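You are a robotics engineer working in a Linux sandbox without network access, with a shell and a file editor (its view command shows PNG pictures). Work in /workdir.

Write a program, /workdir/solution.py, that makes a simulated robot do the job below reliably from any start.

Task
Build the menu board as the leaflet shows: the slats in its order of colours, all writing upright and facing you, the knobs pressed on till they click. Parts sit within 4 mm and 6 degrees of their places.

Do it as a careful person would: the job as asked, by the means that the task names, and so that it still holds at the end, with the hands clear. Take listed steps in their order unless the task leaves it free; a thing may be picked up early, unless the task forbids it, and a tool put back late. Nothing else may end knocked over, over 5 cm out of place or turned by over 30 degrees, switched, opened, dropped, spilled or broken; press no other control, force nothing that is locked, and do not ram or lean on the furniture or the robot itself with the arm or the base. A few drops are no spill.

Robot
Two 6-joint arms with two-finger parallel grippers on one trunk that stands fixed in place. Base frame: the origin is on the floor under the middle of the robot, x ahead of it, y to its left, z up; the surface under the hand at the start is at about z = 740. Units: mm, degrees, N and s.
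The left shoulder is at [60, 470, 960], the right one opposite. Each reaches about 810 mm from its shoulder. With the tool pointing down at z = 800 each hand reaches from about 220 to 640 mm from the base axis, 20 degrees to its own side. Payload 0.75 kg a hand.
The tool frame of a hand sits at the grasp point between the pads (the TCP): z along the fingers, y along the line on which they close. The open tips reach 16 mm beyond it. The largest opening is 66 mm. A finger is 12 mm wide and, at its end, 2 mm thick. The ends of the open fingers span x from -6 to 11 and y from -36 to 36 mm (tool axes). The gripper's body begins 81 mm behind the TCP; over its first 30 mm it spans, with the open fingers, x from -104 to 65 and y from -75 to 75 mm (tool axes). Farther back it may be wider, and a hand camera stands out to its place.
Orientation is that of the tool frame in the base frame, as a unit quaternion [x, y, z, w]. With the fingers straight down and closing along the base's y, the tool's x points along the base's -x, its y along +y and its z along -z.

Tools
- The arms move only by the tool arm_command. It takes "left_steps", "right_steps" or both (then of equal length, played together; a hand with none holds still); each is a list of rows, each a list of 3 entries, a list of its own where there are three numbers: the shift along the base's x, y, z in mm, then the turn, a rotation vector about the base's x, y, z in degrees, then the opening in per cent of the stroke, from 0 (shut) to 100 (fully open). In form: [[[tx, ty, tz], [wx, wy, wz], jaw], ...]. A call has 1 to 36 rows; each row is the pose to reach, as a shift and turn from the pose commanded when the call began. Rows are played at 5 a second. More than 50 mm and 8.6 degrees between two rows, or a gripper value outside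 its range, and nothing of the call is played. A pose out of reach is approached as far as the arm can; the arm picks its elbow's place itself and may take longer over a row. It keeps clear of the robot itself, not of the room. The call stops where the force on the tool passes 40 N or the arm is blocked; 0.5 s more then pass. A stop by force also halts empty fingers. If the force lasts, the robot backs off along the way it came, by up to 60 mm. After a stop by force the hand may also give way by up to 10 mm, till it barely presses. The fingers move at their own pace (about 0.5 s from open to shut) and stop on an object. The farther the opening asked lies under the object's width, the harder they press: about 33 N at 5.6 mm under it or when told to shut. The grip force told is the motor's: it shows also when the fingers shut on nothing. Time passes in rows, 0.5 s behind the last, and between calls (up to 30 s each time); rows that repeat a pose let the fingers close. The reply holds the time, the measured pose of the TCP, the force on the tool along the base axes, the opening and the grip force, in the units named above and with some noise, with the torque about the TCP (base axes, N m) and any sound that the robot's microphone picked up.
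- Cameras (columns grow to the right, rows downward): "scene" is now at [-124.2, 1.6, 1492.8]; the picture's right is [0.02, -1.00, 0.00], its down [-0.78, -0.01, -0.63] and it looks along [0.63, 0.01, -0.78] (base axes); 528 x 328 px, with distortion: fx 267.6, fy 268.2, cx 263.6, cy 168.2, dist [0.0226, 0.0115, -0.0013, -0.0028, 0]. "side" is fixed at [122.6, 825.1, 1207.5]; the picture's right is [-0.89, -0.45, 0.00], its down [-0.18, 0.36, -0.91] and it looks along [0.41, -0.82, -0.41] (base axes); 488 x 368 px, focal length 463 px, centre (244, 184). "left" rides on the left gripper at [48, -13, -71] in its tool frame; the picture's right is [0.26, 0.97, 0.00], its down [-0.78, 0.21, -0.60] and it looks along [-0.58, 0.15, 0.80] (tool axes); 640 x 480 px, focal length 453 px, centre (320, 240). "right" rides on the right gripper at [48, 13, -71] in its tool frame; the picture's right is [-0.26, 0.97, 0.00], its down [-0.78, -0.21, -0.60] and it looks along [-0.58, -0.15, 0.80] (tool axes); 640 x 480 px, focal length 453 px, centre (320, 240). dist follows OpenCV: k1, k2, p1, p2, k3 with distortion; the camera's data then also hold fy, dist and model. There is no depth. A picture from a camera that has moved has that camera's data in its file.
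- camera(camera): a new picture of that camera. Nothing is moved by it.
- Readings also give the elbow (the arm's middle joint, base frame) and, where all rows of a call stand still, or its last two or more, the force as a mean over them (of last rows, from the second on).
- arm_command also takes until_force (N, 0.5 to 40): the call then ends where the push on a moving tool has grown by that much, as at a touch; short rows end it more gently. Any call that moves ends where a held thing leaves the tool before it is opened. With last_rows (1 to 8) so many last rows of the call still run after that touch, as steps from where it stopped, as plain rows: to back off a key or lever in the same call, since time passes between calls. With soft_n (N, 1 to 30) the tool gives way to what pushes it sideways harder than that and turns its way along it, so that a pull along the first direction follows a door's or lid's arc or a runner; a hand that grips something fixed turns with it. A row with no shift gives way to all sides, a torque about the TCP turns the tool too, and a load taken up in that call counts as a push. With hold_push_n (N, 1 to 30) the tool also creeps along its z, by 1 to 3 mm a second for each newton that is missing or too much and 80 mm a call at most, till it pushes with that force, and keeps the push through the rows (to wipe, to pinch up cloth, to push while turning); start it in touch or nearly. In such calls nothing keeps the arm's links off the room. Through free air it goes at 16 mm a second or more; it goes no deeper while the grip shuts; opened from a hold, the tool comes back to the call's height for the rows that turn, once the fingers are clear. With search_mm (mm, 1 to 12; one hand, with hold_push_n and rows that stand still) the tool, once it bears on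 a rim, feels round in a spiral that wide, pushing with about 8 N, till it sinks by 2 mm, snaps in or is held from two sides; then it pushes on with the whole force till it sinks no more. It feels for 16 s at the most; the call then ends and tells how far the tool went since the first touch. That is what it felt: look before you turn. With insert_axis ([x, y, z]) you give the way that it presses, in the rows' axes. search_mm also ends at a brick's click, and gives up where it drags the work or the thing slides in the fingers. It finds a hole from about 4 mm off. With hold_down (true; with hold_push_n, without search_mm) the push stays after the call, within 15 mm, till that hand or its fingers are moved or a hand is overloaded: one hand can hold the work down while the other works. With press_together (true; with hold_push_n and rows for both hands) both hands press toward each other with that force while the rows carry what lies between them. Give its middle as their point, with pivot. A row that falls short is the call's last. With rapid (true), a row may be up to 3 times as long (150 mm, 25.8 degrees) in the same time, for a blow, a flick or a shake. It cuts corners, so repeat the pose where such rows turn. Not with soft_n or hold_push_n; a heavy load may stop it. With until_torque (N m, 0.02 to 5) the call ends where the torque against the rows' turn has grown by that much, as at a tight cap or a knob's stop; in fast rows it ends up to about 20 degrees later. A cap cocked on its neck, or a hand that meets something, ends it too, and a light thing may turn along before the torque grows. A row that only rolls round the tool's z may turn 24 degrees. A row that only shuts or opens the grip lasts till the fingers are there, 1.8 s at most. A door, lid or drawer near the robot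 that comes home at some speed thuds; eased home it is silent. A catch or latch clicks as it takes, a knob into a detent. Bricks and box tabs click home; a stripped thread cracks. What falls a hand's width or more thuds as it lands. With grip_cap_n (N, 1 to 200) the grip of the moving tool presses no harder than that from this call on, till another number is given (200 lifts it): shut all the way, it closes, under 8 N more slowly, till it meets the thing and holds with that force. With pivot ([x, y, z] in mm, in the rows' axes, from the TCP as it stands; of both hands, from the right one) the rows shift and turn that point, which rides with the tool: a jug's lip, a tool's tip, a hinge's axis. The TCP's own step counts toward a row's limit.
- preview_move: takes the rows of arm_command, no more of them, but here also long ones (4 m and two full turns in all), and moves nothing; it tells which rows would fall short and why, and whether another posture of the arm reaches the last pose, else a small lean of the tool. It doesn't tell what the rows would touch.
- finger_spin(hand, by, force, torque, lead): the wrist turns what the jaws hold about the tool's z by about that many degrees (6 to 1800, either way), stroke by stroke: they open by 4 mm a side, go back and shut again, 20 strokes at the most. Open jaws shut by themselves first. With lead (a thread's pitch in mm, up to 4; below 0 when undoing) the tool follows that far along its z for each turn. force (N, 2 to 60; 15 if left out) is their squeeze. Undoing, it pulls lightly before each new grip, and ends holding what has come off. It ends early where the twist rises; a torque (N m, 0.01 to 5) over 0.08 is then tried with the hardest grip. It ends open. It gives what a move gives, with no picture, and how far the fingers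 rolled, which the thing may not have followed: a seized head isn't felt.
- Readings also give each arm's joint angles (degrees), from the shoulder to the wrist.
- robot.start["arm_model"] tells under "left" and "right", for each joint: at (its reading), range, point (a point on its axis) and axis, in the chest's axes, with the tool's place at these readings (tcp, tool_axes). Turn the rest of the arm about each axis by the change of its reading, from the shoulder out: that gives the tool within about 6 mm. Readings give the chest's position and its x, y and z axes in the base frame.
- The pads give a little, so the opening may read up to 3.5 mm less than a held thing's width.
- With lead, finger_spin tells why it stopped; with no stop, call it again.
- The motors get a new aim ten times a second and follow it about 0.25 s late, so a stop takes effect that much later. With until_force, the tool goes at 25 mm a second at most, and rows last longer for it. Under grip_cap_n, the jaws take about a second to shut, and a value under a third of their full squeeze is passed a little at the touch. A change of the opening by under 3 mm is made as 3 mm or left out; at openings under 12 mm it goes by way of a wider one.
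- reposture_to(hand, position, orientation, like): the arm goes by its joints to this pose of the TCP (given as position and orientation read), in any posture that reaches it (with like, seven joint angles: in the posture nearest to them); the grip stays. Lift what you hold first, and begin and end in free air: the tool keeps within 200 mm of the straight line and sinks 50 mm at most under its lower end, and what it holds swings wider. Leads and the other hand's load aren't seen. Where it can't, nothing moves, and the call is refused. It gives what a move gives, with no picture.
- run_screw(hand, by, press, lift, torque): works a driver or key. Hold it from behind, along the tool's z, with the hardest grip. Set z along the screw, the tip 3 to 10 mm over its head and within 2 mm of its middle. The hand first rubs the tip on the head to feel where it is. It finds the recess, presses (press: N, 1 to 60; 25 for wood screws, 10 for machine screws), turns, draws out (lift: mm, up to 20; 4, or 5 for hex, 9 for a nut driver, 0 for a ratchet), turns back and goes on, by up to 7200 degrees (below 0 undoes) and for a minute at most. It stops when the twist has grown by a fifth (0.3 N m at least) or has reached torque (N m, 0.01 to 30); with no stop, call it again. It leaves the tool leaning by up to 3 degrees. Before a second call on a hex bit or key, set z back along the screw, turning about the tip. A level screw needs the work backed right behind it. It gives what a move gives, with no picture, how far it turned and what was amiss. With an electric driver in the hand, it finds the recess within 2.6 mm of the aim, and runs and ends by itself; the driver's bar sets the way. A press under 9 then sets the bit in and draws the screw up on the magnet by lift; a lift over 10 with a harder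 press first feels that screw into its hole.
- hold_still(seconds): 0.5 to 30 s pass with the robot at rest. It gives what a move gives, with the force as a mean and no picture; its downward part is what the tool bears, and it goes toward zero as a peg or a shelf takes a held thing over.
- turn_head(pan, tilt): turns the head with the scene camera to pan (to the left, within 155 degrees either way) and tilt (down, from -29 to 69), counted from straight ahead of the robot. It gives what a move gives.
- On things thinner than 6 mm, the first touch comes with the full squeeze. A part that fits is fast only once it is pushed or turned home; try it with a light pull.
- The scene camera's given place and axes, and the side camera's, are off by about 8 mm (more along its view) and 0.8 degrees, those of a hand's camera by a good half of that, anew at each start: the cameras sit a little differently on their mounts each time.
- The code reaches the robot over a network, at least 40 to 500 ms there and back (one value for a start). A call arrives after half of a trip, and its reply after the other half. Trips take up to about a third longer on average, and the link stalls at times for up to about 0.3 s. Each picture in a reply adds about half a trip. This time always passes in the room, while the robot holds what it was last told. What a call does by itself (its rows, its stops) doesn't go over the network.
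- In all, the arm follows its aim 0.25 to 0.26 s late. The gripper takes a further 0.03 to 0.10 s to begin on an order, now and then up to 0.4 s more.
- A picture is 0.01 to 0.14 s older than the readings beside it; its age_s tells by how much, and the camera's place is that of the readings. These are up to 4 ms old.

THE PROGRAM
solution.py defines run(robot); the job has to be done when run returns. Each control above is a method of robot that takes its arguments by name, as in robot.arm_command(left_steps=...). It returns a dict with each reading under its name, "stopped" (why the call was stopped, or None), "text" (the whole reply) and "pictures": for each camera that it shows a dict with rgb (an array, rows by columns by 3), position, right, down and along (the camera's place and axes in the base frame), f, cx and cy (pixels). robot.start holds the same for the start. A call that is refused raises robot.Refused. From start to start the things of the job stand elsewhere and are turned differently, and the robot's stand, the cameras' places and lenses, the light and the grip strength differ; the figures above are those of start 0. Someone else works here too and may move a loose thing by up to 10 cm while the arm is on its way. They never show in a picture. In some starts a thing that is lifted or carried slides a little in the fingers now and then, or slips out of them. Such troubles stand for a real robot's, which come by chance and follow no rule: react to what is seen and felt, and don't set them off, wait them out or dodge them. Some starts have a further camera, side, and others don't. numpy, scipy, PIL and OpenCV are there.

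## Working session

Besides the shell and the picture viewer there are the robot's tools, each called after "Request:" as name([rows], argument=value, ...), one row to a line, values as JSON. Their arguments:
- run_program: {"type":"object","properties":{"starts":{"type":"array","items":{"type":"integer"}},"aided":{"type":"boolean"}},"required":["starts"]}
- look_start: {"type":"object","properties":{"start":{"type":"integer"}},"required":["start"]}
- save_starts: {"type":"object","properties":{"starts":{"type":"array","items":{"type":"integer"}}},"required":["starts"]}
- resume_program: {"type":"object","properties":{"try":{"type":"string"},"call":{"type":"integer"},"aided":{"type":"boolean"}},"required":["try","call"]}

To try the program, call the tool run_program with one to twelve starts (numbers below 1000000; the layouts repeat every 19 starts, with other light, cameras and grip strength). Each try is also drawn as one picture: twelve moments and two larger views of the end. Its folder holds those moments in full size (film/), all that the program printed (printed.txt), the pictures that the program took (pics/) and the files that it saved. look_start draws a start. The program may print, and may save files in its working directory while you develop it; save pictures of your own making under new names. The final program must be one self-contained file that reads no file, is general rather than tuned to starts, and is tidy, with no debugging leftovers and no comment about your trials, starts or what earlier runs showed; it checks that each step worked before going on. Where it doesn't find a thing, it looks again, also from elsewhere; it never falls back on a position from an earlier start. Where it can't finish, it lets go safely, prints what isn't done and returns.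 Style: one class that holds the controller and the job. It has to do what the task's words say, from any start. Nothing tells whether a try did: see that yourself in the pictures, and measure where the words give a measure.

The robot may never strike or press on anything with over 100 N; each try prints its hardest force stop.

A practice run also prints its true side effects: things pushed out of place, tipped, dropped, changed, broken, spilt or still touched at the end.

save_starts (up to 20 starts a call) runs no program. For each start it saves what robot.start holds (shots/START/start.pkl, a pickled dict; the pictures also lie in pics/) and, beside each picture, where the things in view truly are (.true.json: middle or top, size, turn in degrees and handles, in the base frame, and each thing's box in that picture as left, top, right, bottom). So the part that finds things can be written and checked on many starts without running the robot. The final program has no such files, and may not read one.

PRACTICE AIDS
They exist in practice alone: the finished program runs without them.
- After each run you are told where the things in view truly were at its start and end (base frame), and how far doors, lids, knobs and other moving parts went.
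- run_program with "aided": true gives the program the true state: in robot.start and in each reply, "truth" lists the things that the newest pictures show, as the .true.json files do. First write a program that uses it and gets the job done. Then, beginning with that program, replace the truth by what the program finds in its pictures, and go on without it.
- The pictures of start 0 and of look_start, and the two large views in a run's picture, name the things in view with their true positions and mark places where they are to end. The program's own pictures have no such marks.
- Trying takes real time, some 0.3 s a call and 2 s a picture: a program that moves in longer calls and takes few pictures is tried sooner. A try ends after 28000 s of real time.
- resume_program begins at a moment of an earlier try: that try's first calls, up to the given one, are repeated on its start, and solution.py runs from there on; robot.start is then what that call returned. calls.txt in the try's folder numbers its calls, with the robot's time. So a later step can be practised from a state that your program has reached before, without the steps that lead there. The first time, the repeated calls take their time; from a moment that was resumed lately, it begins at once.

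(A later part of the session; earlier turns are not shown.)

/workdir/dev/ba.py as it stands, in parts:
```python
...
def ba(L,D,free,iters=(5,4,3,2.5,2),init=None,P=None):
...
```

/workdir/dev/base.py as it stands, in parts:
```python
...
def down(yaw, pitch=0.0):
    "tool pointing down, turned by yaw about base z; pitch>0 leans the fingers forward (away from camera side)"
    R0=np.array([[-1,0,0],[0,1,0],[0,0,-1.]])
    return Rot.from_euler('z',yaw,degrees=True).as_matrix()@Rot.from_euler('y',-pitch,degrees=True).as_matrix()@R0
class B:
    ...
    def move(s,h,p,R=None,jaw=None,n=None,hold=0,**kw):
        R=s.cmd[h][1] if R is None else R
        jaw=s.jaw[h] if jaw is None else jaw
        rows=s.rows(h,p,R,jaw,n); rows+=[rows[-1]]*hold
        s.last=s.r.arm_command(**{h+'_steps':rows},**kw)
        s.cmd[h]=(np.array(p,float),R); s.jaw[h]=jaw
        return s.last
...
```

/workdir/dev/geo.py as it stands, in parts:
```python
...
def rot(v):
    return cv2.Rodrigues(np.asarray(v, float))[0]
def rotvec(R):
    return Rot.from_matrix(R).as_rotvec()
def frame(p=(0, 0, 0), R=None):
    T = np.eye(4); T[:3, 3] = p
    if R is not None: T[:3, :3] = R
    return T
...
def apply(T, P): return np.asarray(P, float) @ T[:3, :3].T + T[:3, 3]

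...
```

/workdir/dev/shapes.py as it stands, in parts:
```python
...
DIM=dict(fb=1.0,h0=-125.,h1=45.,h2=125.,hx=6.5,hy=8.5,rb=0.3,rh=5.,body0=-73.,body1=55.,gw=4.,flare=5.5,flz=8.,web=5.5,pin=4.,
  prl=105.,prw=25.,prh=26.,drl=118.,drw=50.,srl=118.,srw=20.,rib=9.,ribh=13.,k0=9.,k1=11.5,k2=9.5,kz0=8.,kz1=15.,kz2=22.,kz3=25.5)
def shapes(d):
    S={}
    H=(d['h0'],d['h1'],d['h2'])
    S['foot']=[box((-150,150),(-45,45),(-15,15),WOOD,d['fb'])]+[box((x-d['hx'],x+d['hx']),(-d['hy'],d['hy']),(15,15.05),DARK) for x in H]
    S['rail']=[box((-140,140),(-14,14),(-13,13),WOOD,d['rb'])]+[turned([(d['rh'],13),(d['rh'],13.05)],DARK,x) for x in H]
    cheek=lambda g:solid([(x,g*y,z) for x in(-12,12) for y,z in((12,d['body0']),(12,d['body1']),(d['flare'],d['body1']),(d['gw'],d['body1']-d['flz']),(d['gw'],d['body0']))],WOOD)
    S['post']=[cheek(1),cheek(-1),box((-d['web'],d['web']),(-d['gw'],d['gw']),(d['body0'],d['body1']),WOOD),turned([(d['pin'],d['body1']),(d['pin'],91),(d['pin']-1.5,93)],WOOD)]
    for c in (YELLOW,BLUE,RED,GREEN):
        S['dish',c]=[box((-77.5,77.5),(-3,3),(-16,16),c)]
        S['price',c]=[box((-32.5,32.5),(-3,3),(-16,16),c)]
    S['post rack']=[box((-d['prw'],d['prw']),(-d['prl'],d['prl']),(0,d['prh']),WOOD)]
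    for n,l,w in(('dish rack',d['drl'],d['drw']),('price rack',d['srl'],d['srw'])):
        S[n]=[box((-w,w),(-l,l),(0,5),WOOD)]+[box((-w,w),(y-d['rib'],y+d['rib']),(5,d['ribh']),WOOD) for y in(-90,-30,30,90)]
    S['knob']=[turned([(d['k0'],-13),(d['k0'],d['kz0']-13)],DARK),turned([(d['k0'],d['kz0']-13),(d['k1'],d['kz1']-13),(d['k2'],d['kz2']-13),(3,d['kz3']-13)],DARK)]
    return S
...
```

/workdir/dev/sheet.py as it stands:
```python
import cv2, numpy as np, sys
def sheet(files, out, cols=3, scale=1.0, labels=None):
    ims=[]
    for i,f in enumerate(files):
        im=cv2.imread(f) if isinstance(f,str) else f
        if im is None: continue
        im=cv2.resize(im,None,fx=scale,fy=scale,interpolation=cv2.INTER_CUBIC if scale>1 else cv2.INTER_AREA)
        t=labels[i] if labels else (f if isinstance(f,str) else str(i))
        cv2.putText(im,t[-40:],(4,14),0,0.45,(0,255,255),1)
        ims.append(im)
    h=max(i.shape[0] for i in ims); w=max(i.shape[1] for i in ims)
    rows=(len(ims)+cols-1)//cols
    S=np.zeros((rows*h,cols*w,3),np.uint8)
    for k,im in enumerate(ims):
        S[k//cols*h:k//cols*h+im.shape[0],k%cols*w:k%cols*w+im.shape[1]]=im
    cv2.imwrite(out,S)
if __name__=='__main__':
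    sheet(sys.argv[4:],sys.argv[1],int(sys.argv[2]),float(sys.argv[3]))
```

Request:
run_program(starts=[0,3,6], aided=true)

```text
start 0: the program ran to its end; ended at 358 s after 255 calls; force stops 3, the hardest at 44 N; side effects: none; picture: runs/004_start0/film.png
truly, at the start (base frame, mm): menu board foot middle [556.0, -10.0, 755.0], turned -134.0 degrees; grooved post middle [346.0, -315.0, 839.0], turned -98.0 degrees; grooved post middle [425.0, -326.0, 839.0], turned -98.0 degrees; grooved post middle [505.0, -337.0, 839.0], turned -98.0 degrees; dish slat middle [458.0, 287.0, 761.0], turned -101.0 degrees; dish slat middle [340.0, 311.0, 761.0], turned -101.0 degrees; dish slat middle [517.0, 276.0, 761.0], turned -101.0 degrees; dish slat middle [399.0, 299.0, 761.0], turned -101.0 degrees; price slat middle [474.0, -229.0, 761.0], turned -95.0 degrees; price slat middle [593.0, -240.0, 761.0], turned -95.0 degrees; price slat middle [414.0, -224.0, 761.0], turned -95.0 degrees; price slat middle [534.0, -234.0, 761.0], turned -95.0 degrees; top rail middle [372.0, 30.0, 753.0], turned 95.0 degrees; post knob middle [658.0, -353.0, 753.0], turned -168.0 degrees; post knob middle [308.0, -64.0, 753.0], turned 155.0 degrees; post knob middle [309.0, -170.0, 753.0], turned -25.0 degrees
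truly, at the end (base frame, mm): menu board foot middle [556.0, -10.0, 755.0], turned -134.0 degrees; grooved post middle [346.0, -315.0, 839.0], turned -98.0 degrees; grooved post middle [425.0, -326.0, 839.0], turned -98.0 degrees; grooved post middle [505.0, -337.0, 839.0], turned -98.0 degrees; dish slat middle [458.0, 287.0, 761.0], turned -101.0 degrees; dish slat middle [340.0, 311.0, 761.0], turned -101.0 degrees; dish slat middle [517.0, 276.0, 761.0], turned -101.0 degrees; dish slat middle [399.0, 299.0, 761.0], turned -101.0 degrees; price slat middle [474.0, -229.0, 761.0], turned -95.0 degrees; price slat middle [593.0, -240.0, 761.0], turned -95.0 degrees; price slat middle [414.0, -224.0, 761.0], turned -95.0 degrees; price slat middle [534.0, -234.0, 761.0], turned -95.0 degrees; top rail middle [372.0, 30.0, 753.0], turned 95.0 degrees; post knob middle [658.0, -353.0, 753.0], turned -168.0 degrees; post knob middle [308.0, -64.0, 753.0], turned 155.0 degrees; post knob middle [309.0, -170.0, 753.0], turned -25.0 degrees
r stopped in row 13 (right hand): the force on the tool passed its limit at 40 N (the readings are from after the stop); the commanded pose is now the measured one
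r stopped in row 9 (right hand): the force on the tool passed its limit at 40 N (the readings are from after the stop); the commanded pose is now the measured one

start 3: the program ran to its end; ended at 303 s after 255 calls; force stops 2, the hardest at 62 N; side effects: none; picture: runs/004_start3/film.png
truly, at the start (base frame, mm): menu board foot middle [531.0, 21.0, 755.0], turned -67.0 degrees; grooved post middle [293.0, -332.0, 839.0], turned -89.0 degrees; grooved post middle [373.0, -330.0, 839.0], turned -89.0 degrees; grooved post middle [453.0, -328.0, 839.0], turned -89.0 degrees; dish slat middle [435.0, 326.0, 761.0], turned -53.0 degrees; dish slat middle [339.0, 253.0, 761.0], turned -53.0 degrees; dish slat middle [482.0, 362.0, 761.0], turned -53.0 degrees; dish slat middle [387.0, 290.0, 761.0], turned -53.0 degrees; price slat middle [357.0, -187.0, 761.0], turned -91.0 degrees; price slat middle [477.0, -189.0, 761.0], turned -91.0 degrees; price slat middle [297.0, -186.0, 761.0], turned -91.0 degrees; price slat middle [417.0, -188.0, 761.0], turned -91.0 degrees; top rail middle [353.0, 3.0, 753.0], turned 82.0 degrees; post knob middle [478.0, -438.0, 753.0], turned -141.0 degrees; post knob middle [599.0, -211.0, 753.0], turned -12.0 degrees; post knob middle [353.0, -424.0, 753.0], turned 130.0 degrees
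truly, at the end (base frame, mm): menu board foot middle [531.0, 21.0, 755.0], turned -67.0 degrees; grooved post middle [293.0, -332.0, 839.0], turned -89.0 degrees; grooved post middle [373.0, -330.0, 839.0], turned -89.0 degrees; grooved post middle [453.0, -328.0, 839.0], turned -89.0 degrees; dish slat middle [435.0, 326.0, 761.0], turned -53.0 degrees; dish slat middle [339.0, 253.0, 761.0], turned -53.0 degrees; dish slat middle [482.0, 362.0, 761.0], turned -53.0 degrees; dish slat middle [387.0, 290.0, 761.0], turned -53.0 degrees; price slat middle [357.0, -187.0, 761.0], turned -91.0 degrees; price slat middle [477.0, -189.0, 761.0], turned -91.0 degrees; price slat middle [297.0, -186.0, 761.0], turned -91.0 degrees; price slat middle [417.0, -188.0, 761.0], turned -91.0 degrees; top rail middle [353.0, 3.0, 753.0], turned 82.0 degrees; post knob middle [478.0, -438.0, 753.0], turned -141.0 degrees; post knob middle [599.0, -211.0, 753.0], turned -12.0 degrees; post knob middle [353.0, -424.0, 753.0], turned 130.0 degrees
r stopped in row 13 (right hand): the force on the tool passed its limit at 40 N (the readings are from after the stop); the commanded pose is now the measured one

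start 6: the program ran to its end; ended at 380 s after 255 calls; force stops 0; side effects: none; picture: runs/004_start6/film.png
truly, at the start (base frame, mm): menu board foot middle [494.0, -25.0, 755.0], turned -111.0 degrees; grooved post middle [390.0, -386.0, 839.0], turned -79.0 degrees; grooved post middle [469.0, -371.0, 839.0], turned -79.0 degrees; grooved post middle [548.0, -356.0, 839.0], turned -79.0 degrees; dish slat middle [491.0, 314.0, 761.0], turned -70.0 degrees; dish slat middle [378.0, 273.0, 761.0], turned -70.0 degrees; dish slat middle [548.0, 334.0, 761.0], turned -70.0 degrees; dish slat middle [435.0, 294.0, 761.0], turned -70.0 degrees; price slat middle [449.0, -240.0, 761.0], turned -96.0 degrees; price slat middle [569.0, -253.0, 761.0], turned -96.0 degrees; price slat middle [390.0, -234.0, 761.0], turned -96.0 degrees; price slat middle [509.0, -247.0, 761.0], turned -96.0 degrees; top rail middle [296.0, 46.0, 753.0], turned -94.0 degrees; post knob middle [358.0, 64.0, 753.0], turned 108.0 degrees; post knob middle [302.0, -346.0, 753.0], turned -172.0 degrees; post knob middle [261.0, -364.0, 753.0], turned -101.0 degrees
truly, at the end (base frame, mm): menu board foot middle [494.0, -25.0, 755.0], turned -111.0 degrees; grooved post middle [390.0, -386.0, 839.0], turned -79.0 degrees; grooved post middle [469.0, -371.0, 839.0], turned -79.0 degrees; grooved post middle [548.0, -356.0, 839.0], turned -79.0 degrees; dish slat middle [491.0, 314.0, 761.0], turned -70.0 degrees; dish slat middle [378.0, 273.0, 761.0], turned -70.0 degrees; dish slat middle [548.0, 334.0, 761.0], turned -70.0 degrees; dish slat middle [435.0, 294.0, 761.0], turned -70.0 degrees; price slat middle [449.0, -240.0, 761.0], turned -96.0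 degrees; price slat middle [569.0, -253.0, 761.0], turned -96.0 degrees; price slat middle [390.0, -234.0, 761.0], turned -96.0 degrees; price slat middle [509.0, -247.0, 761.0], turned -96.0 degrees; top rail middle [296.0, 46.0, 753.0], turned -94.0 degrees; post knob middle [358.0, 64.0, 753.0], turned 108.0 degrees; post knob middle [302.0, -346.0, 753.0], turned -172.0 degrees; post knob middle [261.0, -364.0, 753.0], turned -101.0 degrees
```

```bash
cd /workdir; python3 - <<'E'
import pickle,numpy as np
from scipy.spatial.transform import Rotation as Rot
np.set_printoptions(precision=1,suppress=True,linewidth=200)
for s in (0,3):
    L=pickle.load(open(f'runs/004_start{s}/log.pkl','rb'))['log']
    for i,l in enumerate(L):
        if l['read']['stopped']:
            for k in (i-1,i,i+1):
                r=L[k]['read'];h=L[k]['hand']
                print(s,k,r['t'],L[k]['cmd'][h][0],r[h+'_position'],r[h+'_joint angles'],r[h+'_ft_force'],r['stopped'])
E
grep -n -i "stop" runs/004_start*/calls.txt
```

```text
0 30 104.4 [371.3 -42.8 980.7] [393.3, -132.0, 994.0] [48.9, 33.4, 0.0, 54.7, -8.6, 103.7, 175.0] [-4.1, -5.4, -2.6] None
0 31 108.3 [ 464.7 -584.  1044. ] [469.3, -557.0, 1042.8] [-15.8, 21.2, 0.0, 65.6, 8.3, 106.5, 142.4] [5.7, -2.3, 2.3] stopped in row 13 (right hand): the force on the tool passed its limit at 40 N (the readings are from after the stop); the commanded pose is now the measured one
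0 32 110.3 [ 481.1 -249.   975. ] [472.3, -473.3, 1024.0] [-5.4, 17.6, 0.0, 74.5, 10.2, 98.4, 174.9] [6.1, 0.1, 1.6] None
0 44 147.8 [ 398.6 -102.7 1010.4] [413.3, -334.7, 1050.9] [33.0, 5.4, 0.0, 88.3, -23.3, 91.5, 46.3] [-3.0, -1.9, -1.2] None
0 45 150.8 [ 310.7 -404.2  996.3] [343.9, -588.3, 1041.1] [-9.1, -5.7, 0.0, 103.1, -21.0, 91.1, 55.9] [-0.4, 0.0, -1.0] stopped in row 9 (right hand): the force on the tool passed its limit at 40 N (the readings are from after the stop); the commanded pose is now the measured one
0 46 153.6 [ 386.9 -355.8 1033.2] [418.5, -541.6, 1076.2] [3.4, -2.9, 0.0, 94.8, -27.7, 85.7, 29.4] [-1.8, -0.3, -0.3] None
3 31 98.9 [352.3 -69.8 980.7] [349.6, -147.0, 994.1] [52.0, 23.7, 0.0, 70.8, -8.5, 97.4, 172.4] [-2.7, -5.0, -1.8] None
3 32 102.1 [ 412.7 -575.  1044. ] [401.8, -558.9, 1047.7] [-18.9, 7.4, 0.0, 84.4, 7.8, 101.3, 136.9] [5.9, -0.9, 1.1] stopped in row 13 (right hand): the force on the tool passed its limit at 40 N (the readings are from after the stop); the commanded pose is now the measured one
3 33 104.5 [ 412.7 -575.  1044. ] [397.9, -557.1, 1047.8] [-18.8, 6.3, 0.0, 85.7, 7.8, 100.7, 137.0] [-4.2, 1.7, -1.1] None
```

View /workdir/runs/004_start0/film.png

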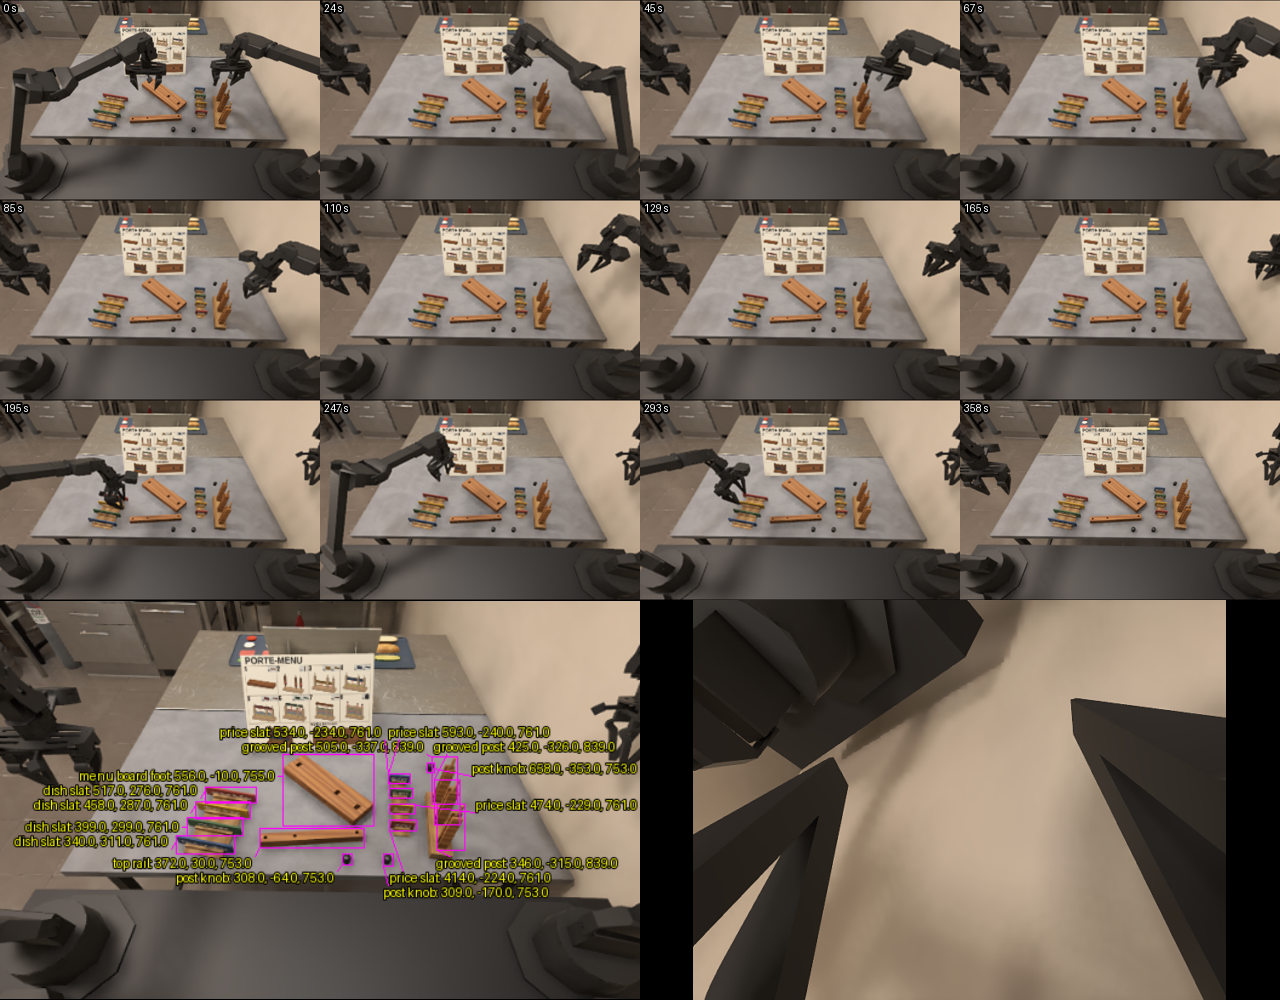

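```bash
cd /workdir/dev; python3 - <<'E'
import re
s=open('shapes.py').read()
a=s.index('DIM=');b=s.index('def shapes')
s=s[:a]+"""DIM={'fb': 1.5, 'h0': -124.5, 'h1': 45.5, 'h2': 124.5, 'hx': 6.72, 'hy': 9.5, 'rb': 0.36, 'rh': 5.22, 'body0': -73.0, 'body1': 55.77, 'gw': 3.74, 'flare': 5.55, 'flz': 6., 'web': 5.5, 'pin': 4., 'prl': 110., 'prw': 28., 'prh': 26., 'drl': 115., 'drw': 54.2, 'srl': 115., 'srw': 22.5, 'rib': 11.66, 'ribh': 15.23, 'k0': 10.35, 'k1': 11.26, 'k2': 9.4, 'kz0': 10.28, 'kz1': 16.16, 'kz2': 22.98, 'kz3': 25.59}
"""+s[b:]
open('shapes.py','w').write(s)
E
cat > t2.py <<'E'
from ba import *
s=sys.argv[1]
DD=pickle.load(open(f'../runs/004_start{s}/log.pkl','rb'));L=DD['log']
D=dict(DIM)
V,P=ba(L,D,[k for k in D if k not in('body0','web')],(4,3,2.5,2))
print({k:round(float(v),2) for k,v in D.items()})
out=[]
for v,l in zip(V,L):
    out.append(dict(hand=l['hand'],tag=l['tag'],read=l['read'],T=v.T,told=v.told,cov=v.cov,good=np.mean(np.abs(v.off)<1) if len(v.off) else 0,n=len(v.off),cmd=l['cmd']))
pickle.dump(dict(out=out,model=DD['model'],P=P),open(f'cal{s}.pkl','wb'))
E
(python3 t2.py 0 > o0.txt 2>&1; python3 t2.py 6 > o6.txt 2>&1) & python3 t2.py 3 > o3.txt 2>&1; wait; tail -n 3 o?.txt
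```

```text
==> o0.txt <==
           ~~~~~~~~~^^^^^^^^^^^^^^^^^^^^^^^^^^^^^^^^^^^^^^^^^^^^^^^^^^^^^^^^^^^^^^^^^^^^^^^^^^^^^^^^
cv2.error: OpenCV(4.12.0) /io/opencv/modules/imgproc/src/imgwarp.cpp:1703: error: (-215:Assertion failed) !_map1.empty() in function 'remap'


==> o3.txt <==
           ~~~~~~~~~^^^^^^^^^^^^^^^^^^^^^^^^^^^^^^^^^^^^^^^^^^^^^^^^^^^^^^^^^^^^^^^^^^^^^^^^^^^^^^^^
cv2.error: OpenCV(4.12.0) /io/opencv/modules/imgproc/src/imgwarp.cpp:1703: error: (-215:Assertion failed) !_map1.empty() in function 'remap'


==> o6.txt <==
2.5 0.2343096901527012
2 0.22786655586978
{'fb': 2.03, 'h0': -124.26, 'h1': 44.94, 'h2': 124.11, 'hx': 6.49, 'hy': 9.55, 'rb': 0.52, 'rh': 5.17, 'body0': -73.0, 'body1': 55.72, 'gw': 3.93, 'flare': 5.41, 'flz': 4.57, 'web': 5.5, 'pin': 3.88, 'prl': 110.13, 'prw': 27.97, 'prh': 25.49, 'drl': 114.76, 'drw': 53.91, 'srl': 114.85, 'srw': 22.46, 'rib': 11.65, 'ribh': 14.9, 'k0': 10.38, 'k1': 11.13, 'k2': 9.24, 'kz0': 8.97, 'kz1': 16.37, 'kz2': 22.55, 'kz3': 25.27}
```

```bash
cd /workdir/dev; sed -i "s/^D=dict(DIM)/L=[l for i,l in enumerate(L) if l['hand']=='left' or i<(45 if s=='0' else 32 if s=='3' else 99)]\nD=dict(DIM)/" t2.py; python3 t2.py 0 > o0.txt 2>&1 & python3 t2.py 3 > o3.txt 2>&1; wait; tail -n 2 o?.txt
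cat > kin.py <<'E'
from geo import *
def chain(m,q,dq=None):
    "tool frame, joint points and axes; q in degrees (7)"
    T=frame([0,0,960]);pts=[];axs=[]
    for i in (0,1,3,4,5,6):
        a=np.array(m['axis'][i]);a=a/np.linalg.norm(a);p=np.array(m['point'][i])
        pts.append(apply(T,p));axs.append(T[:3,:3]@a)
        R=rot(a*np.radians(q[i]-m['at'][i]));T=T@frame(p-R@p,R)
    return T@frame(m['tcp'],Rot.from_matrix(np.array(m['tool_axes']).T).as_matrix()),np.array(pts),np.array(axs)
E
cat > t3.py <<'E'
import pickle,sys
from kin import *
np.set_printoptions(precision=2,suppress=True,linewidth=200)
D=pickle.load(open('cal6.pkl','rb'))
for o in D['out'][:54]:
    h=o['hand'];T=o['T'];t=o['told']
    print(o['tag'][:1],np.array(o['read'][h+'_joint angles'])[[0,1,3,4,5,6]].round(0),T[:3,3]-t[:3,3],np.degrees(rotvec(T[:3,:3]@t[:3,:3].T)),o['n'],round(o['good'],2),np.sqrt(np.diag(o['cov']))[:3].max().round(2))
E
python3 t3.py
```

```text
==> o0.txt <==
cv2.error: OpenCV(4.12.0) /io/opencv/modules/imgproc/src/imgwarp.cpp:1703: error: (-215:Assertion failed) !_map1.empty() in function 'remap'


==> o3.txt <==
2 0.18630593329967035
{'fb': 2.12, 'h0': -124.31, 'h1': 44.41, 'h2': 123.41, 'hx': 6.63, 'hy': 9.93, 'rb': 0.46, 'rh': 5.26, 'body0': -73.0, 'body1': 55.8, 'gw': 3.8, 'flare': 5.55, 'flz': 3.34, 'web': 5.5, 'pin': 4.03, 'prl': 109.85, 'prw': 27.62, 'prh': 25.75, 'drl': 114.57, 'drw': 53.94, 'srl': 114.61, 'srw': 21.97, 'rib': 11.72, 'ribh': 15.17, 'k0': 10.41, 'k1': 11.07, 'k2': 9.23, 'kz0': 8.46, 'kz1': 16.23, 'kz2': 22.51, 'kz3': 25.26}

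==> o6.txt <==
2 0.22786655586978
{'fb': 2.03, 'h0': -124.26, 'h1': 44.94, 'h2': 124.11, 'hx': 6.49, 'hy': 9.55, 'rb': 0.52, 'rh': 5.17, 'body0': -73.0, 'body1': 55.72, 'gw': 3.93, 'flare': 5.41, 'flz': 4.57, 'web': 5.5, 'pin': 3.88, 'prl': 110.13, 'prw': 27.97, 'prh': 25.49, 'drl': 114.76, 'drw': 53.91, 'srl': 114.85, 'srw': 22.46, 'rib': 11.65, 'ribh': 14.9, 'k0': 10.38, 'k1': 11.13, 'k2': 9.24, 'kz0': 8.97, 'kz1': 16.37, 'kz2': 22.55, 'kz3': 25.27}
r [ 20.  16.  82.  -0.  85. -60.] [ 3.6  -0.47  9.77] [ 2.52  1.4  -0.05] 524 0.8 0.46
r [40. 29. 57. -5. 91. 58.] [ 8.44 -8.83 16.83] [1.98 2.76 0.3 ] 223 0.93 1.19
r [-24. -13. 109.  19.  85. -85.] [ 3.37 -2.87 11.56] [ 2.62 -1.14  0.16] 198 0.82 0.76
r [ 24. -26. 110.  -1.  86.   7.] [ 1.46 -2.53 13.24] [2.03 1.4  0.5 ] 260 0.92 0.76
r [   8.   -4.   99.   -4.   85. -121.] [-0.75  1.07  7.84] [2.84 1.06 0.04] 371 0.85 0.27
r [  -4.   -4.   88.    0.   98. -103.] [2.62 0.27 8.51] [3.03 0.36 0.56] 288 0.84 0.49
a [  -4.   -3.   87.    0.   98. -102.] [ 2.55 -0.5   8.25] [3.11 0.36 0.57] 279 0.78 0.56
a [  -4.   -3.   87.    0.   98. -102.] [ 2.66 -0.04  8.51] [3.05 0.39 0.57] 277 0.82 0.57
a [  -5.   -4.   88.    0.   98. -102.] [ 2.47 -0.5   8.56] [3.08 0.33 0.57] 282 0.79 0.53
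r [36. 20. 69. -1. 91. 59.] [ 6.57 -7.65 14.1 ] [1.87 2.21 0.3 ] 330 0.97 0.56
r [ 15.  15.  77.   0.  94. -10.] [ 7.24 -3.7  11.78] [2.55 1.26 0.15] 275 0.87 0.74
r [  -8.   12.   72.    9.  101. -108.] [ 3.55 -2.13  9.93] [3.07 0.04 0.61] 532 0.84 0.39
r [ 14.  -4.  87.  -5. 104. -51.] [ 4.67  0.88 10.13] [2.58 1.27 0.51] 345 0.82 0.73
r [51. 19. 81. -0. 76. 10.] [ 6.02 -0.62 13.12] [ 1.04  2.29 -0.28] 238 0.87 0.74
r [ 12.  14.  56.  13. 118.  59.] [  6.16 -11.33  13.62] [2.43 1.05 1.39] 194 0.9 0.77
a [ 12.  14.  55.  13. 119.  60.] [  5.68 -11.67  13.21] [2.45 1.02 1.4 ] 195 0.88 0.78
a [ 11.  14.  55.  13. 118.  58.] [  5.23 -11.3   13.45] [2.39 0.94 1.4 ] 184 0.93 0.83
a [ 10.  13.  59.  15. 116.  59.] [  5.85 -11.52  13.45] [2.45 0.97 1.3 ] 204 0.9 0.73
r [  4.  -2. 111.  12.  58. -31.] [ 2.03 -4.19 12.94] [ 2.31  0.39 -0.7 ] 222 0.85 0.34
r [ 23.  30.  51.  -9. 111. -54.] [ 6.16 -0.62  8.66] [2.49 1.72 0.71] 157 0.92 0.82
r [ 14.  34.  46. -11. 104. -92.] [ 4.   -1.08  5.68] [2.81 1.57 0.65] 462 0.91 0.32
r [ 35.  13.  76.   1. 108.  -5.] [ 8.52 -1.98 11.23] [2.24 2.14 0.4 ] 400 0.88 0.44
r [ 27.  -0.  78.   5. 106.  40.] [ 6.26 -7.13 14.85] [2.11 1.78 0.92] 314 0.93 0.77
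r [25. 26. 67.  2. 87. 32.] [ 8.1  -6.47 13.58] [2.1  1.79 0.1 ] 191 1.0 0.79
a [25. 27. 66.  2. 87. 32.] [ 7.72 -6.53 13.51] [2.12 1.8  0.15] 186 1.0 1.03
a [25. 27. 65.  2. 87. 32.] [ 7.43 -6.25 13.61] [2.06 1.75 0.23] 182 0.99 1.43
a [25. 28. 66.  2. 87. 33.] [ 7.99 -6.67 13.35] [2.1  1.82 0.13] 187 0.99 1.37
r [  -2.   32.   56.   11.  102. -118.] [ 3.65 -3.17  9.52] [3.19 0.39 0.49] 346 0.93 0.32
r [ 64.  41.  43.   0. 104. -24.] [ 8.45 -1.15 12.85] [1.17 3.21 0.63] 307 0.91 0.77
r [ 10.  -3. 102.  12.  85.  63.] [ 4.51 -8.99 12.73] [ 2.51  0.97 -0.09] 136 0.93 0.54
r [48. 33. 58.  1. 84. 13.] [ 9.59 -6.67 14.25] [1.95 2.69 0.32] 166 0.8 1.55
r [ 13.  -6. 112.   9.  59. -21.] [ 2.6  -3.4  12.71] [ 2.19  0.74 -0.52] 261 0.9 0.54
r [ 13.   1.  90.  -3. 100. -33.] [ 6.09 -0.57 10.16] [2.69 1.17 0.14] 406 0.85 0.48
a [ 13.   2.  89.  -3. 101. -33.] [ 6.16 -0.67  9.91] [2.72 1.16 0.16] 407 0.83 0.48
a [ 14.   0.  89.  -3. 100. -33.] [ 5.89 -0.65 10.32] [2.67 1.18 0.19] 387 0.84 0.51
a [ 14.   2.  89.  -3. 100. -32.] [ 6.   -0.78  9.8 ] [2.71 1.17 0.17] 395 0.85 0.5
r [53. 16. 76. -3. 87. 93.] [ 4.64 -8.13 14.62] [1.18 2.72 0.21] 439 0.95 0.6
r [ 38.  26.  64. -14.  89.  91.] [ 2.89 -6.71 12.69] [1.5  2.51 0.01] 246 0.96 0.55
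r [ 38.  23.  60. -13.  94.  79.] [ 3.35 -6.71 13.21] [1.53 2.49 0.34] 239 0.97 0.56
r [ 18.  17.  54.  -8. 121. -48.] [ 6.37 -1.61  9.19] [2.58 1.4  1.05] 421 0.9 1.3
r [ 25.  23.  58. -10. 110. -56.] [ 5.17 -0.19  8.36] [2.48 1.75 0.66] 393 0.86 0.65
r [27.  8. 72.  5. 99. 90.] [  4.64 -12.46  14.3 ] [2.46 2.   0.84] 214 0.79 2.19
a [27.  9. 71.  5. 99. 90.] [  4.18 -12.2   14.25] [2.42 1.98 0.85] 217 0.78 2.22
a [27.  9. 71.  5. 99. 90.] [  4.3  -12.45  14.45] [2.43 1.99 0.84] 213 0.78 2.22
a [27.  9. 71.  5. 99. 90.] [  4.08 -12.88  14.41] [2.51 1.98 0.85] 213 0.79 2.2
r [33. 23. 65.  1. 91. 39.] [ 7.64 -7.04 14.32] [2.   2.11 0.33] 272 0.95 1.08
r [ 10.  18.  74.  -5.  93. -77.] [ 4.27 -0.24  7.59] [2.93 1.13 0.16] 542 0.85 0.2
r [ 18.  15.  85.   2.  83. -37.] [ 4.06 -1.28 10.78] [ 2.48  1.07 -0.45] 341 0.79 0.66
r [ -7. -17. 109.  18.  79. -55.] [ 2.68 -2.72 12.49] [ 2.52 -0.28  0.29] 249 0.84 0.5
r [28. -8. 95.  2. 93. 36.] [ 6.2  -6.14 14.53] [2.19 1.94 0.41] 236 0.89 1.14
r [ 26.  33.  52.   4. 107.   6.] [10.22 -5.9  12.11] [2.48 1.81 0.59] 311 0.99 0.61
a [ 26.  34.  52.   4. 107.   6.] [10.08 -5.75 12.05] [2.48 1.8  0.55] 305 0.99 0.65
a [ 26.  34.  51.   4. 107.   6.] [10.08 -5.81 12.07] [2.49 1.8  0.58] 305 0.99 0.58
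a [ 26.  34.  50.   4. 107.   5.] [ 9.95 -6.04 12.  ] [2.52 1.76 0.62] 303 0.99 0.59
```

```bash
cd /workdir/dev; sed -i "s/i<(45 if s=='0'/i<(31 if s=='0'/" t2.py; python3 t2.py 0 2>&1 | tail -n 2
cat > t4.py <<'E'
import pickle,sys
from kin import *
np.set_printoptions(precision=2,suppress=True,linewidth=200)
def feats(m,o,h):
    q=o['read'][h+'_joint angles'];T,pts,axs=chain(m,q);C=o['told'];c=C[:3,3]
    tw=lambda a,p:np.r_[np.cross(a,c-p),a]
    F={}
    J=np.array([tw(a,p) for a,p in zip(axs,pts)])*np.radians(1)
    F['off']=J
    mass=[(1,0.8,(pts[1]+pts[2])/2),(2,0.7,(pts[2]+pts[4])/2),(4,0.9,apply(T,[-10,0,-120]))]
    tau=np.array([sum(mm*9.81e-3*axs[j]@np.cross(p-pts[j],[0,0,-1]) for l,mm,p in mass if j<=l or l==4) for j in range(6)])
    F['sag']=(J*tau[:,None])[1:5]
    F['play']=(J*np.tanh(tau/0.1)[:,None])[3:5]
    F['mountp']=np.array([np.r_[a,0,0,0] for a in T[:3,:3].T])
    F['mountr']=np.array([np.r_[0,0,0,a] for a in T[:3,:3].T])*np.radians(1)
    F['basep']=np.eye(6)[:3]
    F['baser']=np.array([tw(a,pts[1]) for a in np.eye(3)[:2]])*np.radians(1)
    u=lambda v:v/np.linalg.norm(v)
    F['len']=np.array([np.r_[u(pts[2]-pts[1]),0,0,0],np.r_[u(pts[4]-pts[2]),0,0,0]])
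    qq=np.radians(np.array(q)[[0,1,3,4,5,6]]-[20,15,75,0,95,0])
    F['gain']=J*qq[:,None]
    F['sin']=np.vstack([J*np.sin(qq)[:,None],J*(np.cos(qq)-1)[:,None]])
    return F
SIG=dict(off=3,sag=0.5,play=0.5,mountp=4,mountr=1,basep=3,baser=0.5,len=2,gain=1,sin=1)
for s in (0,3,6):
  D=pickle.load(open(f'cal{s}.pkl','rb'))
  for h in('right','left'):
    O=[o for o in D['out'] if o['hand']==h and o['good']>0.7 and o['n']>120]
    Fs=[feats(D['model'][h],o,h) for o in O]
    E=[np.r_[o['T'][:3,3]-o['told'][:3,3],rotvec(o['T'][:3,:3]@o['told'][:3,:3].T)] for o in O]
    W=[np.linalg.inv(o['cov']+np.diag([0.2**2]*3+[0.001**2]*3)) for o in O]
    print('=====',s,h,len(O))
    base=['off','mountp','mountr']
    for keys in(base,base+['sag'],base+['sag','basep'],base+['sag','basep','baser'],base+['sag','basep','play'],base+['sag','basep','len'],base+['sag','basep','gain'],base+['sag','basep','sin']):
        A=[np.vstack([F[k] for k in keys]).T for F in Fs];sig=np.concatenate([[SIG[k]]*len(Fs[0][k]) for k in keys])
        x=np.linalg.solve(sum(a.T@w@a for a,w in zip(A,W))+np.diag(1/sig**2.),sum(a.T@w@e for a,w,e in zip(A,W,E)))
        r=np.array([e-a@x for a,e in zip(A,E)]);chi=np.mean([e@w@e for e,w in zip(r,W)])
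        k=np.cumsum([0]+[len(Fs[0][k]) for k in keys])
        print(keys[-1],round(chi,1),r.std(0)*[1,1,1,57,57,57],*[f'{n}{x[k[i]:k[i+1]]}' for i,n in enumerate(keys) if i==len(keys)-1 or keys[-1]=='basep'])
E
python3 t4.py
```

```text
2 0.18495710702501614
{'fb': 1.84, 'h0': -123.77, 'h1': 45.3, 'h2': 124.27, 'hx': 6.69, 'hy': 9.46, 'rb': 0.45, 'rh': 5.21, 'body0': -73.0, 'body1': 55.89, 'gw': 3.79, 'flare': 5.74, 'flz': 5.1, 'web': 5.5, 'pin': 3.95, 'prl': 110.13, 'prw': 27.95, 'prh': 25.42, 'drl': 114.71, 'drw': 53.92, 'srl': 114.7, 'srw': 22.17, 'rib': 11.65, 'ribh': 15.04, 'k0': 10.37, 'k1': 11.08, 'k2': 9.05, 'kz0': 7.56, 'kz1': 16.84, 'kz2': 22.88, 'kz3': 25.79}
===== 0 right 31
mountr 101.4 [1.12 2.51 1.77 0.2  0.1  0.05] mountr[ 0.04 -0.15 -0.17]
sag 53.7 [1.11 2.47 0.71 0.29 0.24 0.07] sag[ 0.14 -0.15  1.88 -0.59]
basep 4.5 [0.48 0.62 0.36 0.09 0.06 0.05] off[ 0.27  0.34 -0.95 -1.03 -2.29 -2.02] mountp[ 3.57  1.87 -5.17] mountr[ 0.01 -0.04 -0.34] sag[ 0.    0.18  0.32 -0.24] basep[-9.61  0.87  2.03]
baser 4.1 [0.47 0.64 0.38 0.09 0.05 0.05] baser[-0.1  0.2]
play 4.4 [0.47 0.62 0.37 0.09 0.06 0.05] play[0.04 0.06]
len 3.1 [0.36 0.66 0.38 0.1  0.06 0.04] len[1.19 0.99]
gain 3.0 [0.38 0.65 0.47 0.1  0.06 0.05] gain[ 0.13  0.48  0.26 -0.06  0.35  0.03]
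sin 2.5 [0.37 0.58 0.44 0.1  0.07 0.04] sin[ 0.11  0.44  0.21 -0.16  0.26  0.07 -0.24  0.4  -0.34  0.23  0.32  0.04]
===== 0 left 54
mountr 19.1 [0.66 1.24 0.62 0.16 0.09 0.07] mountr[ 0.21  0.35 -0.37]
sag 14.5 [0.71 1.19 0.44 0.15 0.12 0.06] sag[-0.06  0.08 -0.4  -0.23]
basep 5.0 [0.6  0.69 0.45 0.13 0.1  0.05] off[ 0.23  0.18 -0.28 -0.85  1.35  3.31] mountp[ 0.19 -0.54 -3.16] mountr[ 0.13  0.23 -0.19] sag[-0.02  0.12  0.26 -0.15] basep[ 4.51 -0.12  2.33]
baser 3.4 [0.53 0.62 0.42 0.1  0.09 0.05] baser[0.21 0.42]
play 4.9 [0.6  0.69 0.45 0.13 0.1  0.05] play[ 0.04 -0.02]
len 4.8 [0.6  0.63 0.44 0.13 0.1  0.05] len[ 0.11 -0.81]
gain 4.5 [0.57 0.66 0.44 0.13 0.1  0.05] gain[-0.13 -0.08  0.06  0.34  0.07 -0.  ]
sin 4.3 [0.56 0.66 0.45 0.13 0.1  0.05] sin[-0.08 -0.41  0.03  0.35  0.19 -0.    0.15 -0.25 -0.03  0.18 -0.54  0.02]
===== 3 right 32
mountr 67.2 [1.05 1.8  1.64 0.12 0.14 0.08] mountr[0.3  0.29 2.01]
sag 40.7 [0.85 1.75 1.02 0.19 0.15 0.06] sag[ 0.1   0.08  2.23 -0.31]
basep 7.5 [0.42 0.71 0.8  0.09 0.13 0.05] off[ 1.31  0.2  -0.57 -4.11 -1.97  3.42] mountp[ 0.   -2.08  3.05] mountr[0.29 0.26 0.54] sag[-0.    0.01  0.5  -0.2 ] basep[-8.71  2.38 -0.91]
baser 4.1 [0.36 0.72 0.81 0.09 0.1  0.04] baser[-0.15  0.56]
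play 7.2 [0.41 0.72 0.79 0.08 0.13 0.05] play[ 0.15 -0.05]
len 7.2 [0.45 0.71 0.8  0.09 0.12 0.05] len[0.6 0.6]
gain 7.2 [0.45 0.7  0.79 0.09 0.13 0.05] gain[ 0.1   0.55  0.08 -0.1   0.05  0.01]
sin 6.8 [0.47 0.68 0.79 0.09 0.12 0.05] sin[ 0.05  0.43  0.1  -0.07  0.03  0.04 -0.37 -0.2   0.21  0.83  0.42  0.05]
===== 3 left 54
mountr 34.1 [0.83 1.73 1.3  0.24 0.13 0.1 ] mountr[-0.13 -0.21 -1.8 ]
sag 27.4 [0.66 1.6  1.11 0.19 0.14 0.1 ] sag[ 0.07 -0.23  0.15 -0.32]
basep 11.8 [0.8  0.73 1.11 0.14 0.13 0.05] off[-0.25  0.36 -0.41  0.53 -1.93 -2.23] mountp[ 5.69 -0.88  0.42] mountr[-0.01 -0.16  0.25] sag[-0.    0.13  0.21  0.21] basep[-5.02  0.95  5.29]
baser 7.6 [0.78 0.7  0.73 0.13 0.15 0.05] baser[ 0.14 -0.27]
play 11.8 [0.8  0.74 1.11 0.13 0.13 0.05] play[-0.   -0.02]
len 9.7 [0.67 0.68 1.05 0.13 0.13 0.06] len[1.56 0.66]
gain 9.2 [0.66 0.69 1.02 0.13 0.12 0.06] gain[ 0.11 -0.06  0.28 -0.39 -0.06  0.02]
sin 8.1 [0.64 0.62 0.92 0.12 0.13 0.06] sin[ 0.19 -1.82  0.18 -0.3   0.17  0.03  0.17 -0.35 -0.57 -0.06 -0.5   0.05]
===== 6 right 54
mountr 17.0 [1.   1.42 0.93 0.19 0.16 0.06] mountr[ 0.11 -0.13 -0.04]
sag 16.1 [1.02 1.45 0.79 0.19 0.18 0.06] sag[-0.03 -0.12 -0.08  0.09]
basep 9.9 [0.95 1.09 0.7  0.17 0.14 0.06] off[-1.02  0.21  0.77  2.81  0.64 -1.33] mountp[ -3.79  -0.51 -11.06] mountr[ 0.12 -0.12  0.02] sag[-0.01 -0.25  0.23  0.06] basep[ 2.55 -3.24  0.41]
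baser 6.9 [0.86 0.99 0.54 0.15 0.12 0.06] baser[0.13 0.38]
play 9.7 [0.94 1.09 0.71 0.16 0.15 0.06] play[ 0.03 -0.1 ]
len 6.1 [0.81 1.09 0.68 0.17 0.14 0.06] len[2.29 1.5 ]
gain 6.2 [0.82 1.06 0.71 0.16 0.15 0.05] gain[ 0.13 -0.27  0.47  0.24  0.3   0.03]
sin 6.1 [0.82 1.06 0.69 0.16 0.15 0.05] sin[ 0.14  0.61  0.49  0.29  0.34  0.04  0.01  0.8  -0.26  0.99  0.27  0.04]
===== 6 left 53
mountr 17.9 [0.84 1.17 0.87 0.16 0.15 0.07] mountr[-0.09 -0.07  0.6 ]
sag 16.5 [0.78 1.16 0.82 0.16 0.14 0.06] sag[-0.03 -0.14  0.09  0.15]
basep 10.4 [0.79 0.9  0.86 0.14 0.13 0.06] off[ 0.41  0.45 -0.39 -1.31  1.51  1.99] mountp[ 0.33  2.59 -0.27] mountr[-0.17 -0.13 -0.28] sag[-0.03 -0.06  0.32 -0.02] basep[2.65 1.44 1.87]
baser 4.4 [0.68 0.82 0.58 0.1  0.12 0.06] baser[0.09 0.55]
play 10.3 [0.79 0.9  0.86 0.14 0.13 0.06] play[ 0.02 -0.03]
len 10.0 [0.8  0.85 0.84 0.14 0.13 0.06] len[ 0.92 -0.76]
gain 9.9 [0.79 0.88 0.86 0.14 0.14 0.06] gain[-0.06 -0.67  0.15  0.45  0.26 -0.01]
sin 9.6 [0.77 0.86 0.87 0.14 0.13 0.07] sin[-0.03 -0.79 -0.    0.38  0.27 -0.01  0.06  0.45 -0.43 -0.59 -0.01  0.03]
```

```bash
cd /workdir; cat dev/base.py > solution.py; cat >> solution.py <<'E'
def run(robot):
    b=B(robot); out=[]
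    h='right'
    def go(p,R,tag,**k):
        r=b.move(h,p,R,**k); out.append((tag,np.array(p,float),R,{k:v for k,v in r.items() if k not in('pictures','truth','text')}))
    b.move('left',[300,400,1050],down(0))
    R=down(90,10);p=np.array([360,-30,1000.])
    go(p,R,'arrive')
    for i in range(6): go(p,R,'hold',hold=4)
    for ax in (2,0,1):
        for sg in (-1,1,1,-1):
            for i in range(7):
                p=p+np.eye(3)[ax]*sg*(3 if ax==2 else 2); go(p,R,f'ax{ax}',hold=0)
    for ax in (2,0,1):
        for sg in (-1,1,1,-1):
            for i in range(3):
                R=Rot.from_rotvec(np.eye(3)[ax]*sg*0.7,degrees=True).as_matrix()@R; go(p,R,f'rot{ax}',hold=0)
    for n in (2,10,30):
        go(p-[0,0,90],R,f'down{n}',n=n); go(p-[0,0,90],R,'hold',hold=4);go(p,R,f'up{n}',n=n);go(p,R,'hold',hold=4)
    # dither
    for amp in (4,8):
        go(p-[0,30,60],R,'go'); go(p,R,'go')
        rows=[[[0,0,0],[0,0,0],100]]
        rows=[[list(np.array([1,1,1.])*amp*(-1)**k*(1-k/8)),[0,0,0],100] for k in range(9)]
        r=robot.arm_command(right_steps=rows); out.append(('dither',p,R,{k:v for k,v in r.items() if k not in('pictures','truth','text')}))
    pickle.dump(dict(out=out,model=robot.start['arm_model']),open('log.pkl','wb'))
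E
cat >> dev/kin.py <<'E'
def ik_num(m,T,q0):
    q=np.array(q0,float)
    for it in range(8):
        F,pts,axs=chain(m,q);J=np.c_[np.cross(axs,F[:3,3]-pts),axs].T
        q[[0,1,3,4,5,6]]+=np.degrees(np.linalg.solve(J,np.r_[T[:3,3]-F[:3,3],rotvec(T[:3,:3]@F[:3,:3].T)]))
    return q
E
cat > dev/t5.py <<'E'
import pickle,sys
from kin import *
np.set_printoptions(precision=2,suppress=True,linewidth=200)
D=pickle.load(open(sys.argv[1],'rb'));m=D['model']['right'];I=[0,1,3,4,5,6]
for tag,p,R,r in D['out']:
    q0=r['right_joint angles'];qc=ik_num(m,frame(p,R),q0);qm=ik_num(m,frame(r['right_position'],Rot.from_quat(r['right_orientation']).as_matrix()),q0)
    print(tag,r['t'],p,'pos',np.array(r['right_position']),'q',qm[I],'lag',(qc-qm)[I],'F',r['right_ft_force'])
E
```

```text
(no output)
```

Request:
run_program(starts=[1], aided=true)

```text
start 1: the program ran to its end; ended at 182 s after 146 calls; force stops 0; side effects: none; picture: runs/005_start1/film.png
truly, at the start (base frame, mm): menu board foot middle [489.0, -10.0, 755.0], turned -96.0 degrees; grooved post middle [469.0, -324.0, 839.0], turned -97.0 degrees; grooved post middle [549.0, -334.0, 839.0], turned -97.0 degrees; grooved post middle [628.0, -344.0, 839.0], turned -97.0 degrees; dish slat middle [447.0, 352.0, 761.0], turned -93.0 degrees; dish slat middle [327.0, 357.0, 761.0], turned -93.0 degrees; dish slat middle [506.0, 349.0, 761.0], turned -93.0 degrees; dish slat middle [387.0, 355.0, 761.0], turned -93.0 degrees; price slat middle [410.0, -232.0, 761.0], turned -83.0 degrees; price slat middle [529.0, -217.0, 761.0], turned -83.0 degrees; price slat middle [350.0, -240.0, 761.0], turned -83.0 degrees; price slat middle [469.0, -225.0, 761.0], turned -83.0 degrees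; top rail middle [249.0, 256.0, 753.0], turned -83.0 degrees; post knob middle [381.0, -38.0, 753.0], turned -160.0 degrees; post knob middle [393.0, 113.0, 753.0], turned 53.0 degrees; post knob middle [305.0, -406.0, 753.0], turned -129.0 degrees
truly, at the end (base frame, mm): menu board foot middle [489.0, -10.0, 755.0], turned -96.0 degrees; grooved post middle [469.0, -324.0, 839.0], turned -97.0 degrees; grooved post middle [549.0, -334.0, 839.0], turned -97.0 degrees; grooved post middle [628.0, -344.0, 839.0], turned -97.0 degrees; dish slat middle [447.0, 352.0, 761.0], turned -93.0 degrees; dish slat middle [327.0, 357.0, 761.0], turned -93.0 degrees; dish slat middle [506.0, 349.0, 761.0], turned -93.0 degrees; dish slat middle [387.0, 355.0, 761.0], turned -93.0 degrees; price slat middle [410.0, -232.0, 761.0], turned -83.0 degrees; price slat middle [529.0, -217.0, 761.0], turned -83.0 degrees; price slat middle [350.0, -240.0, 761.0], turned -83.0 degrees; price slat middle [469.0, -225.0, 761.0], turned -83.0 degrees; top rail middle [249.0, 256.0, 753.0], turned -83.0 degrees; post knob middle [381.0, -38.0, 753.0], turned -160.0 degrees; post knob middle [393.0, 113.0, 753.0], turned 53.0 degrees; post knob middle [305.0, -406.0, 753.0], turned -129.0 degrees
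```

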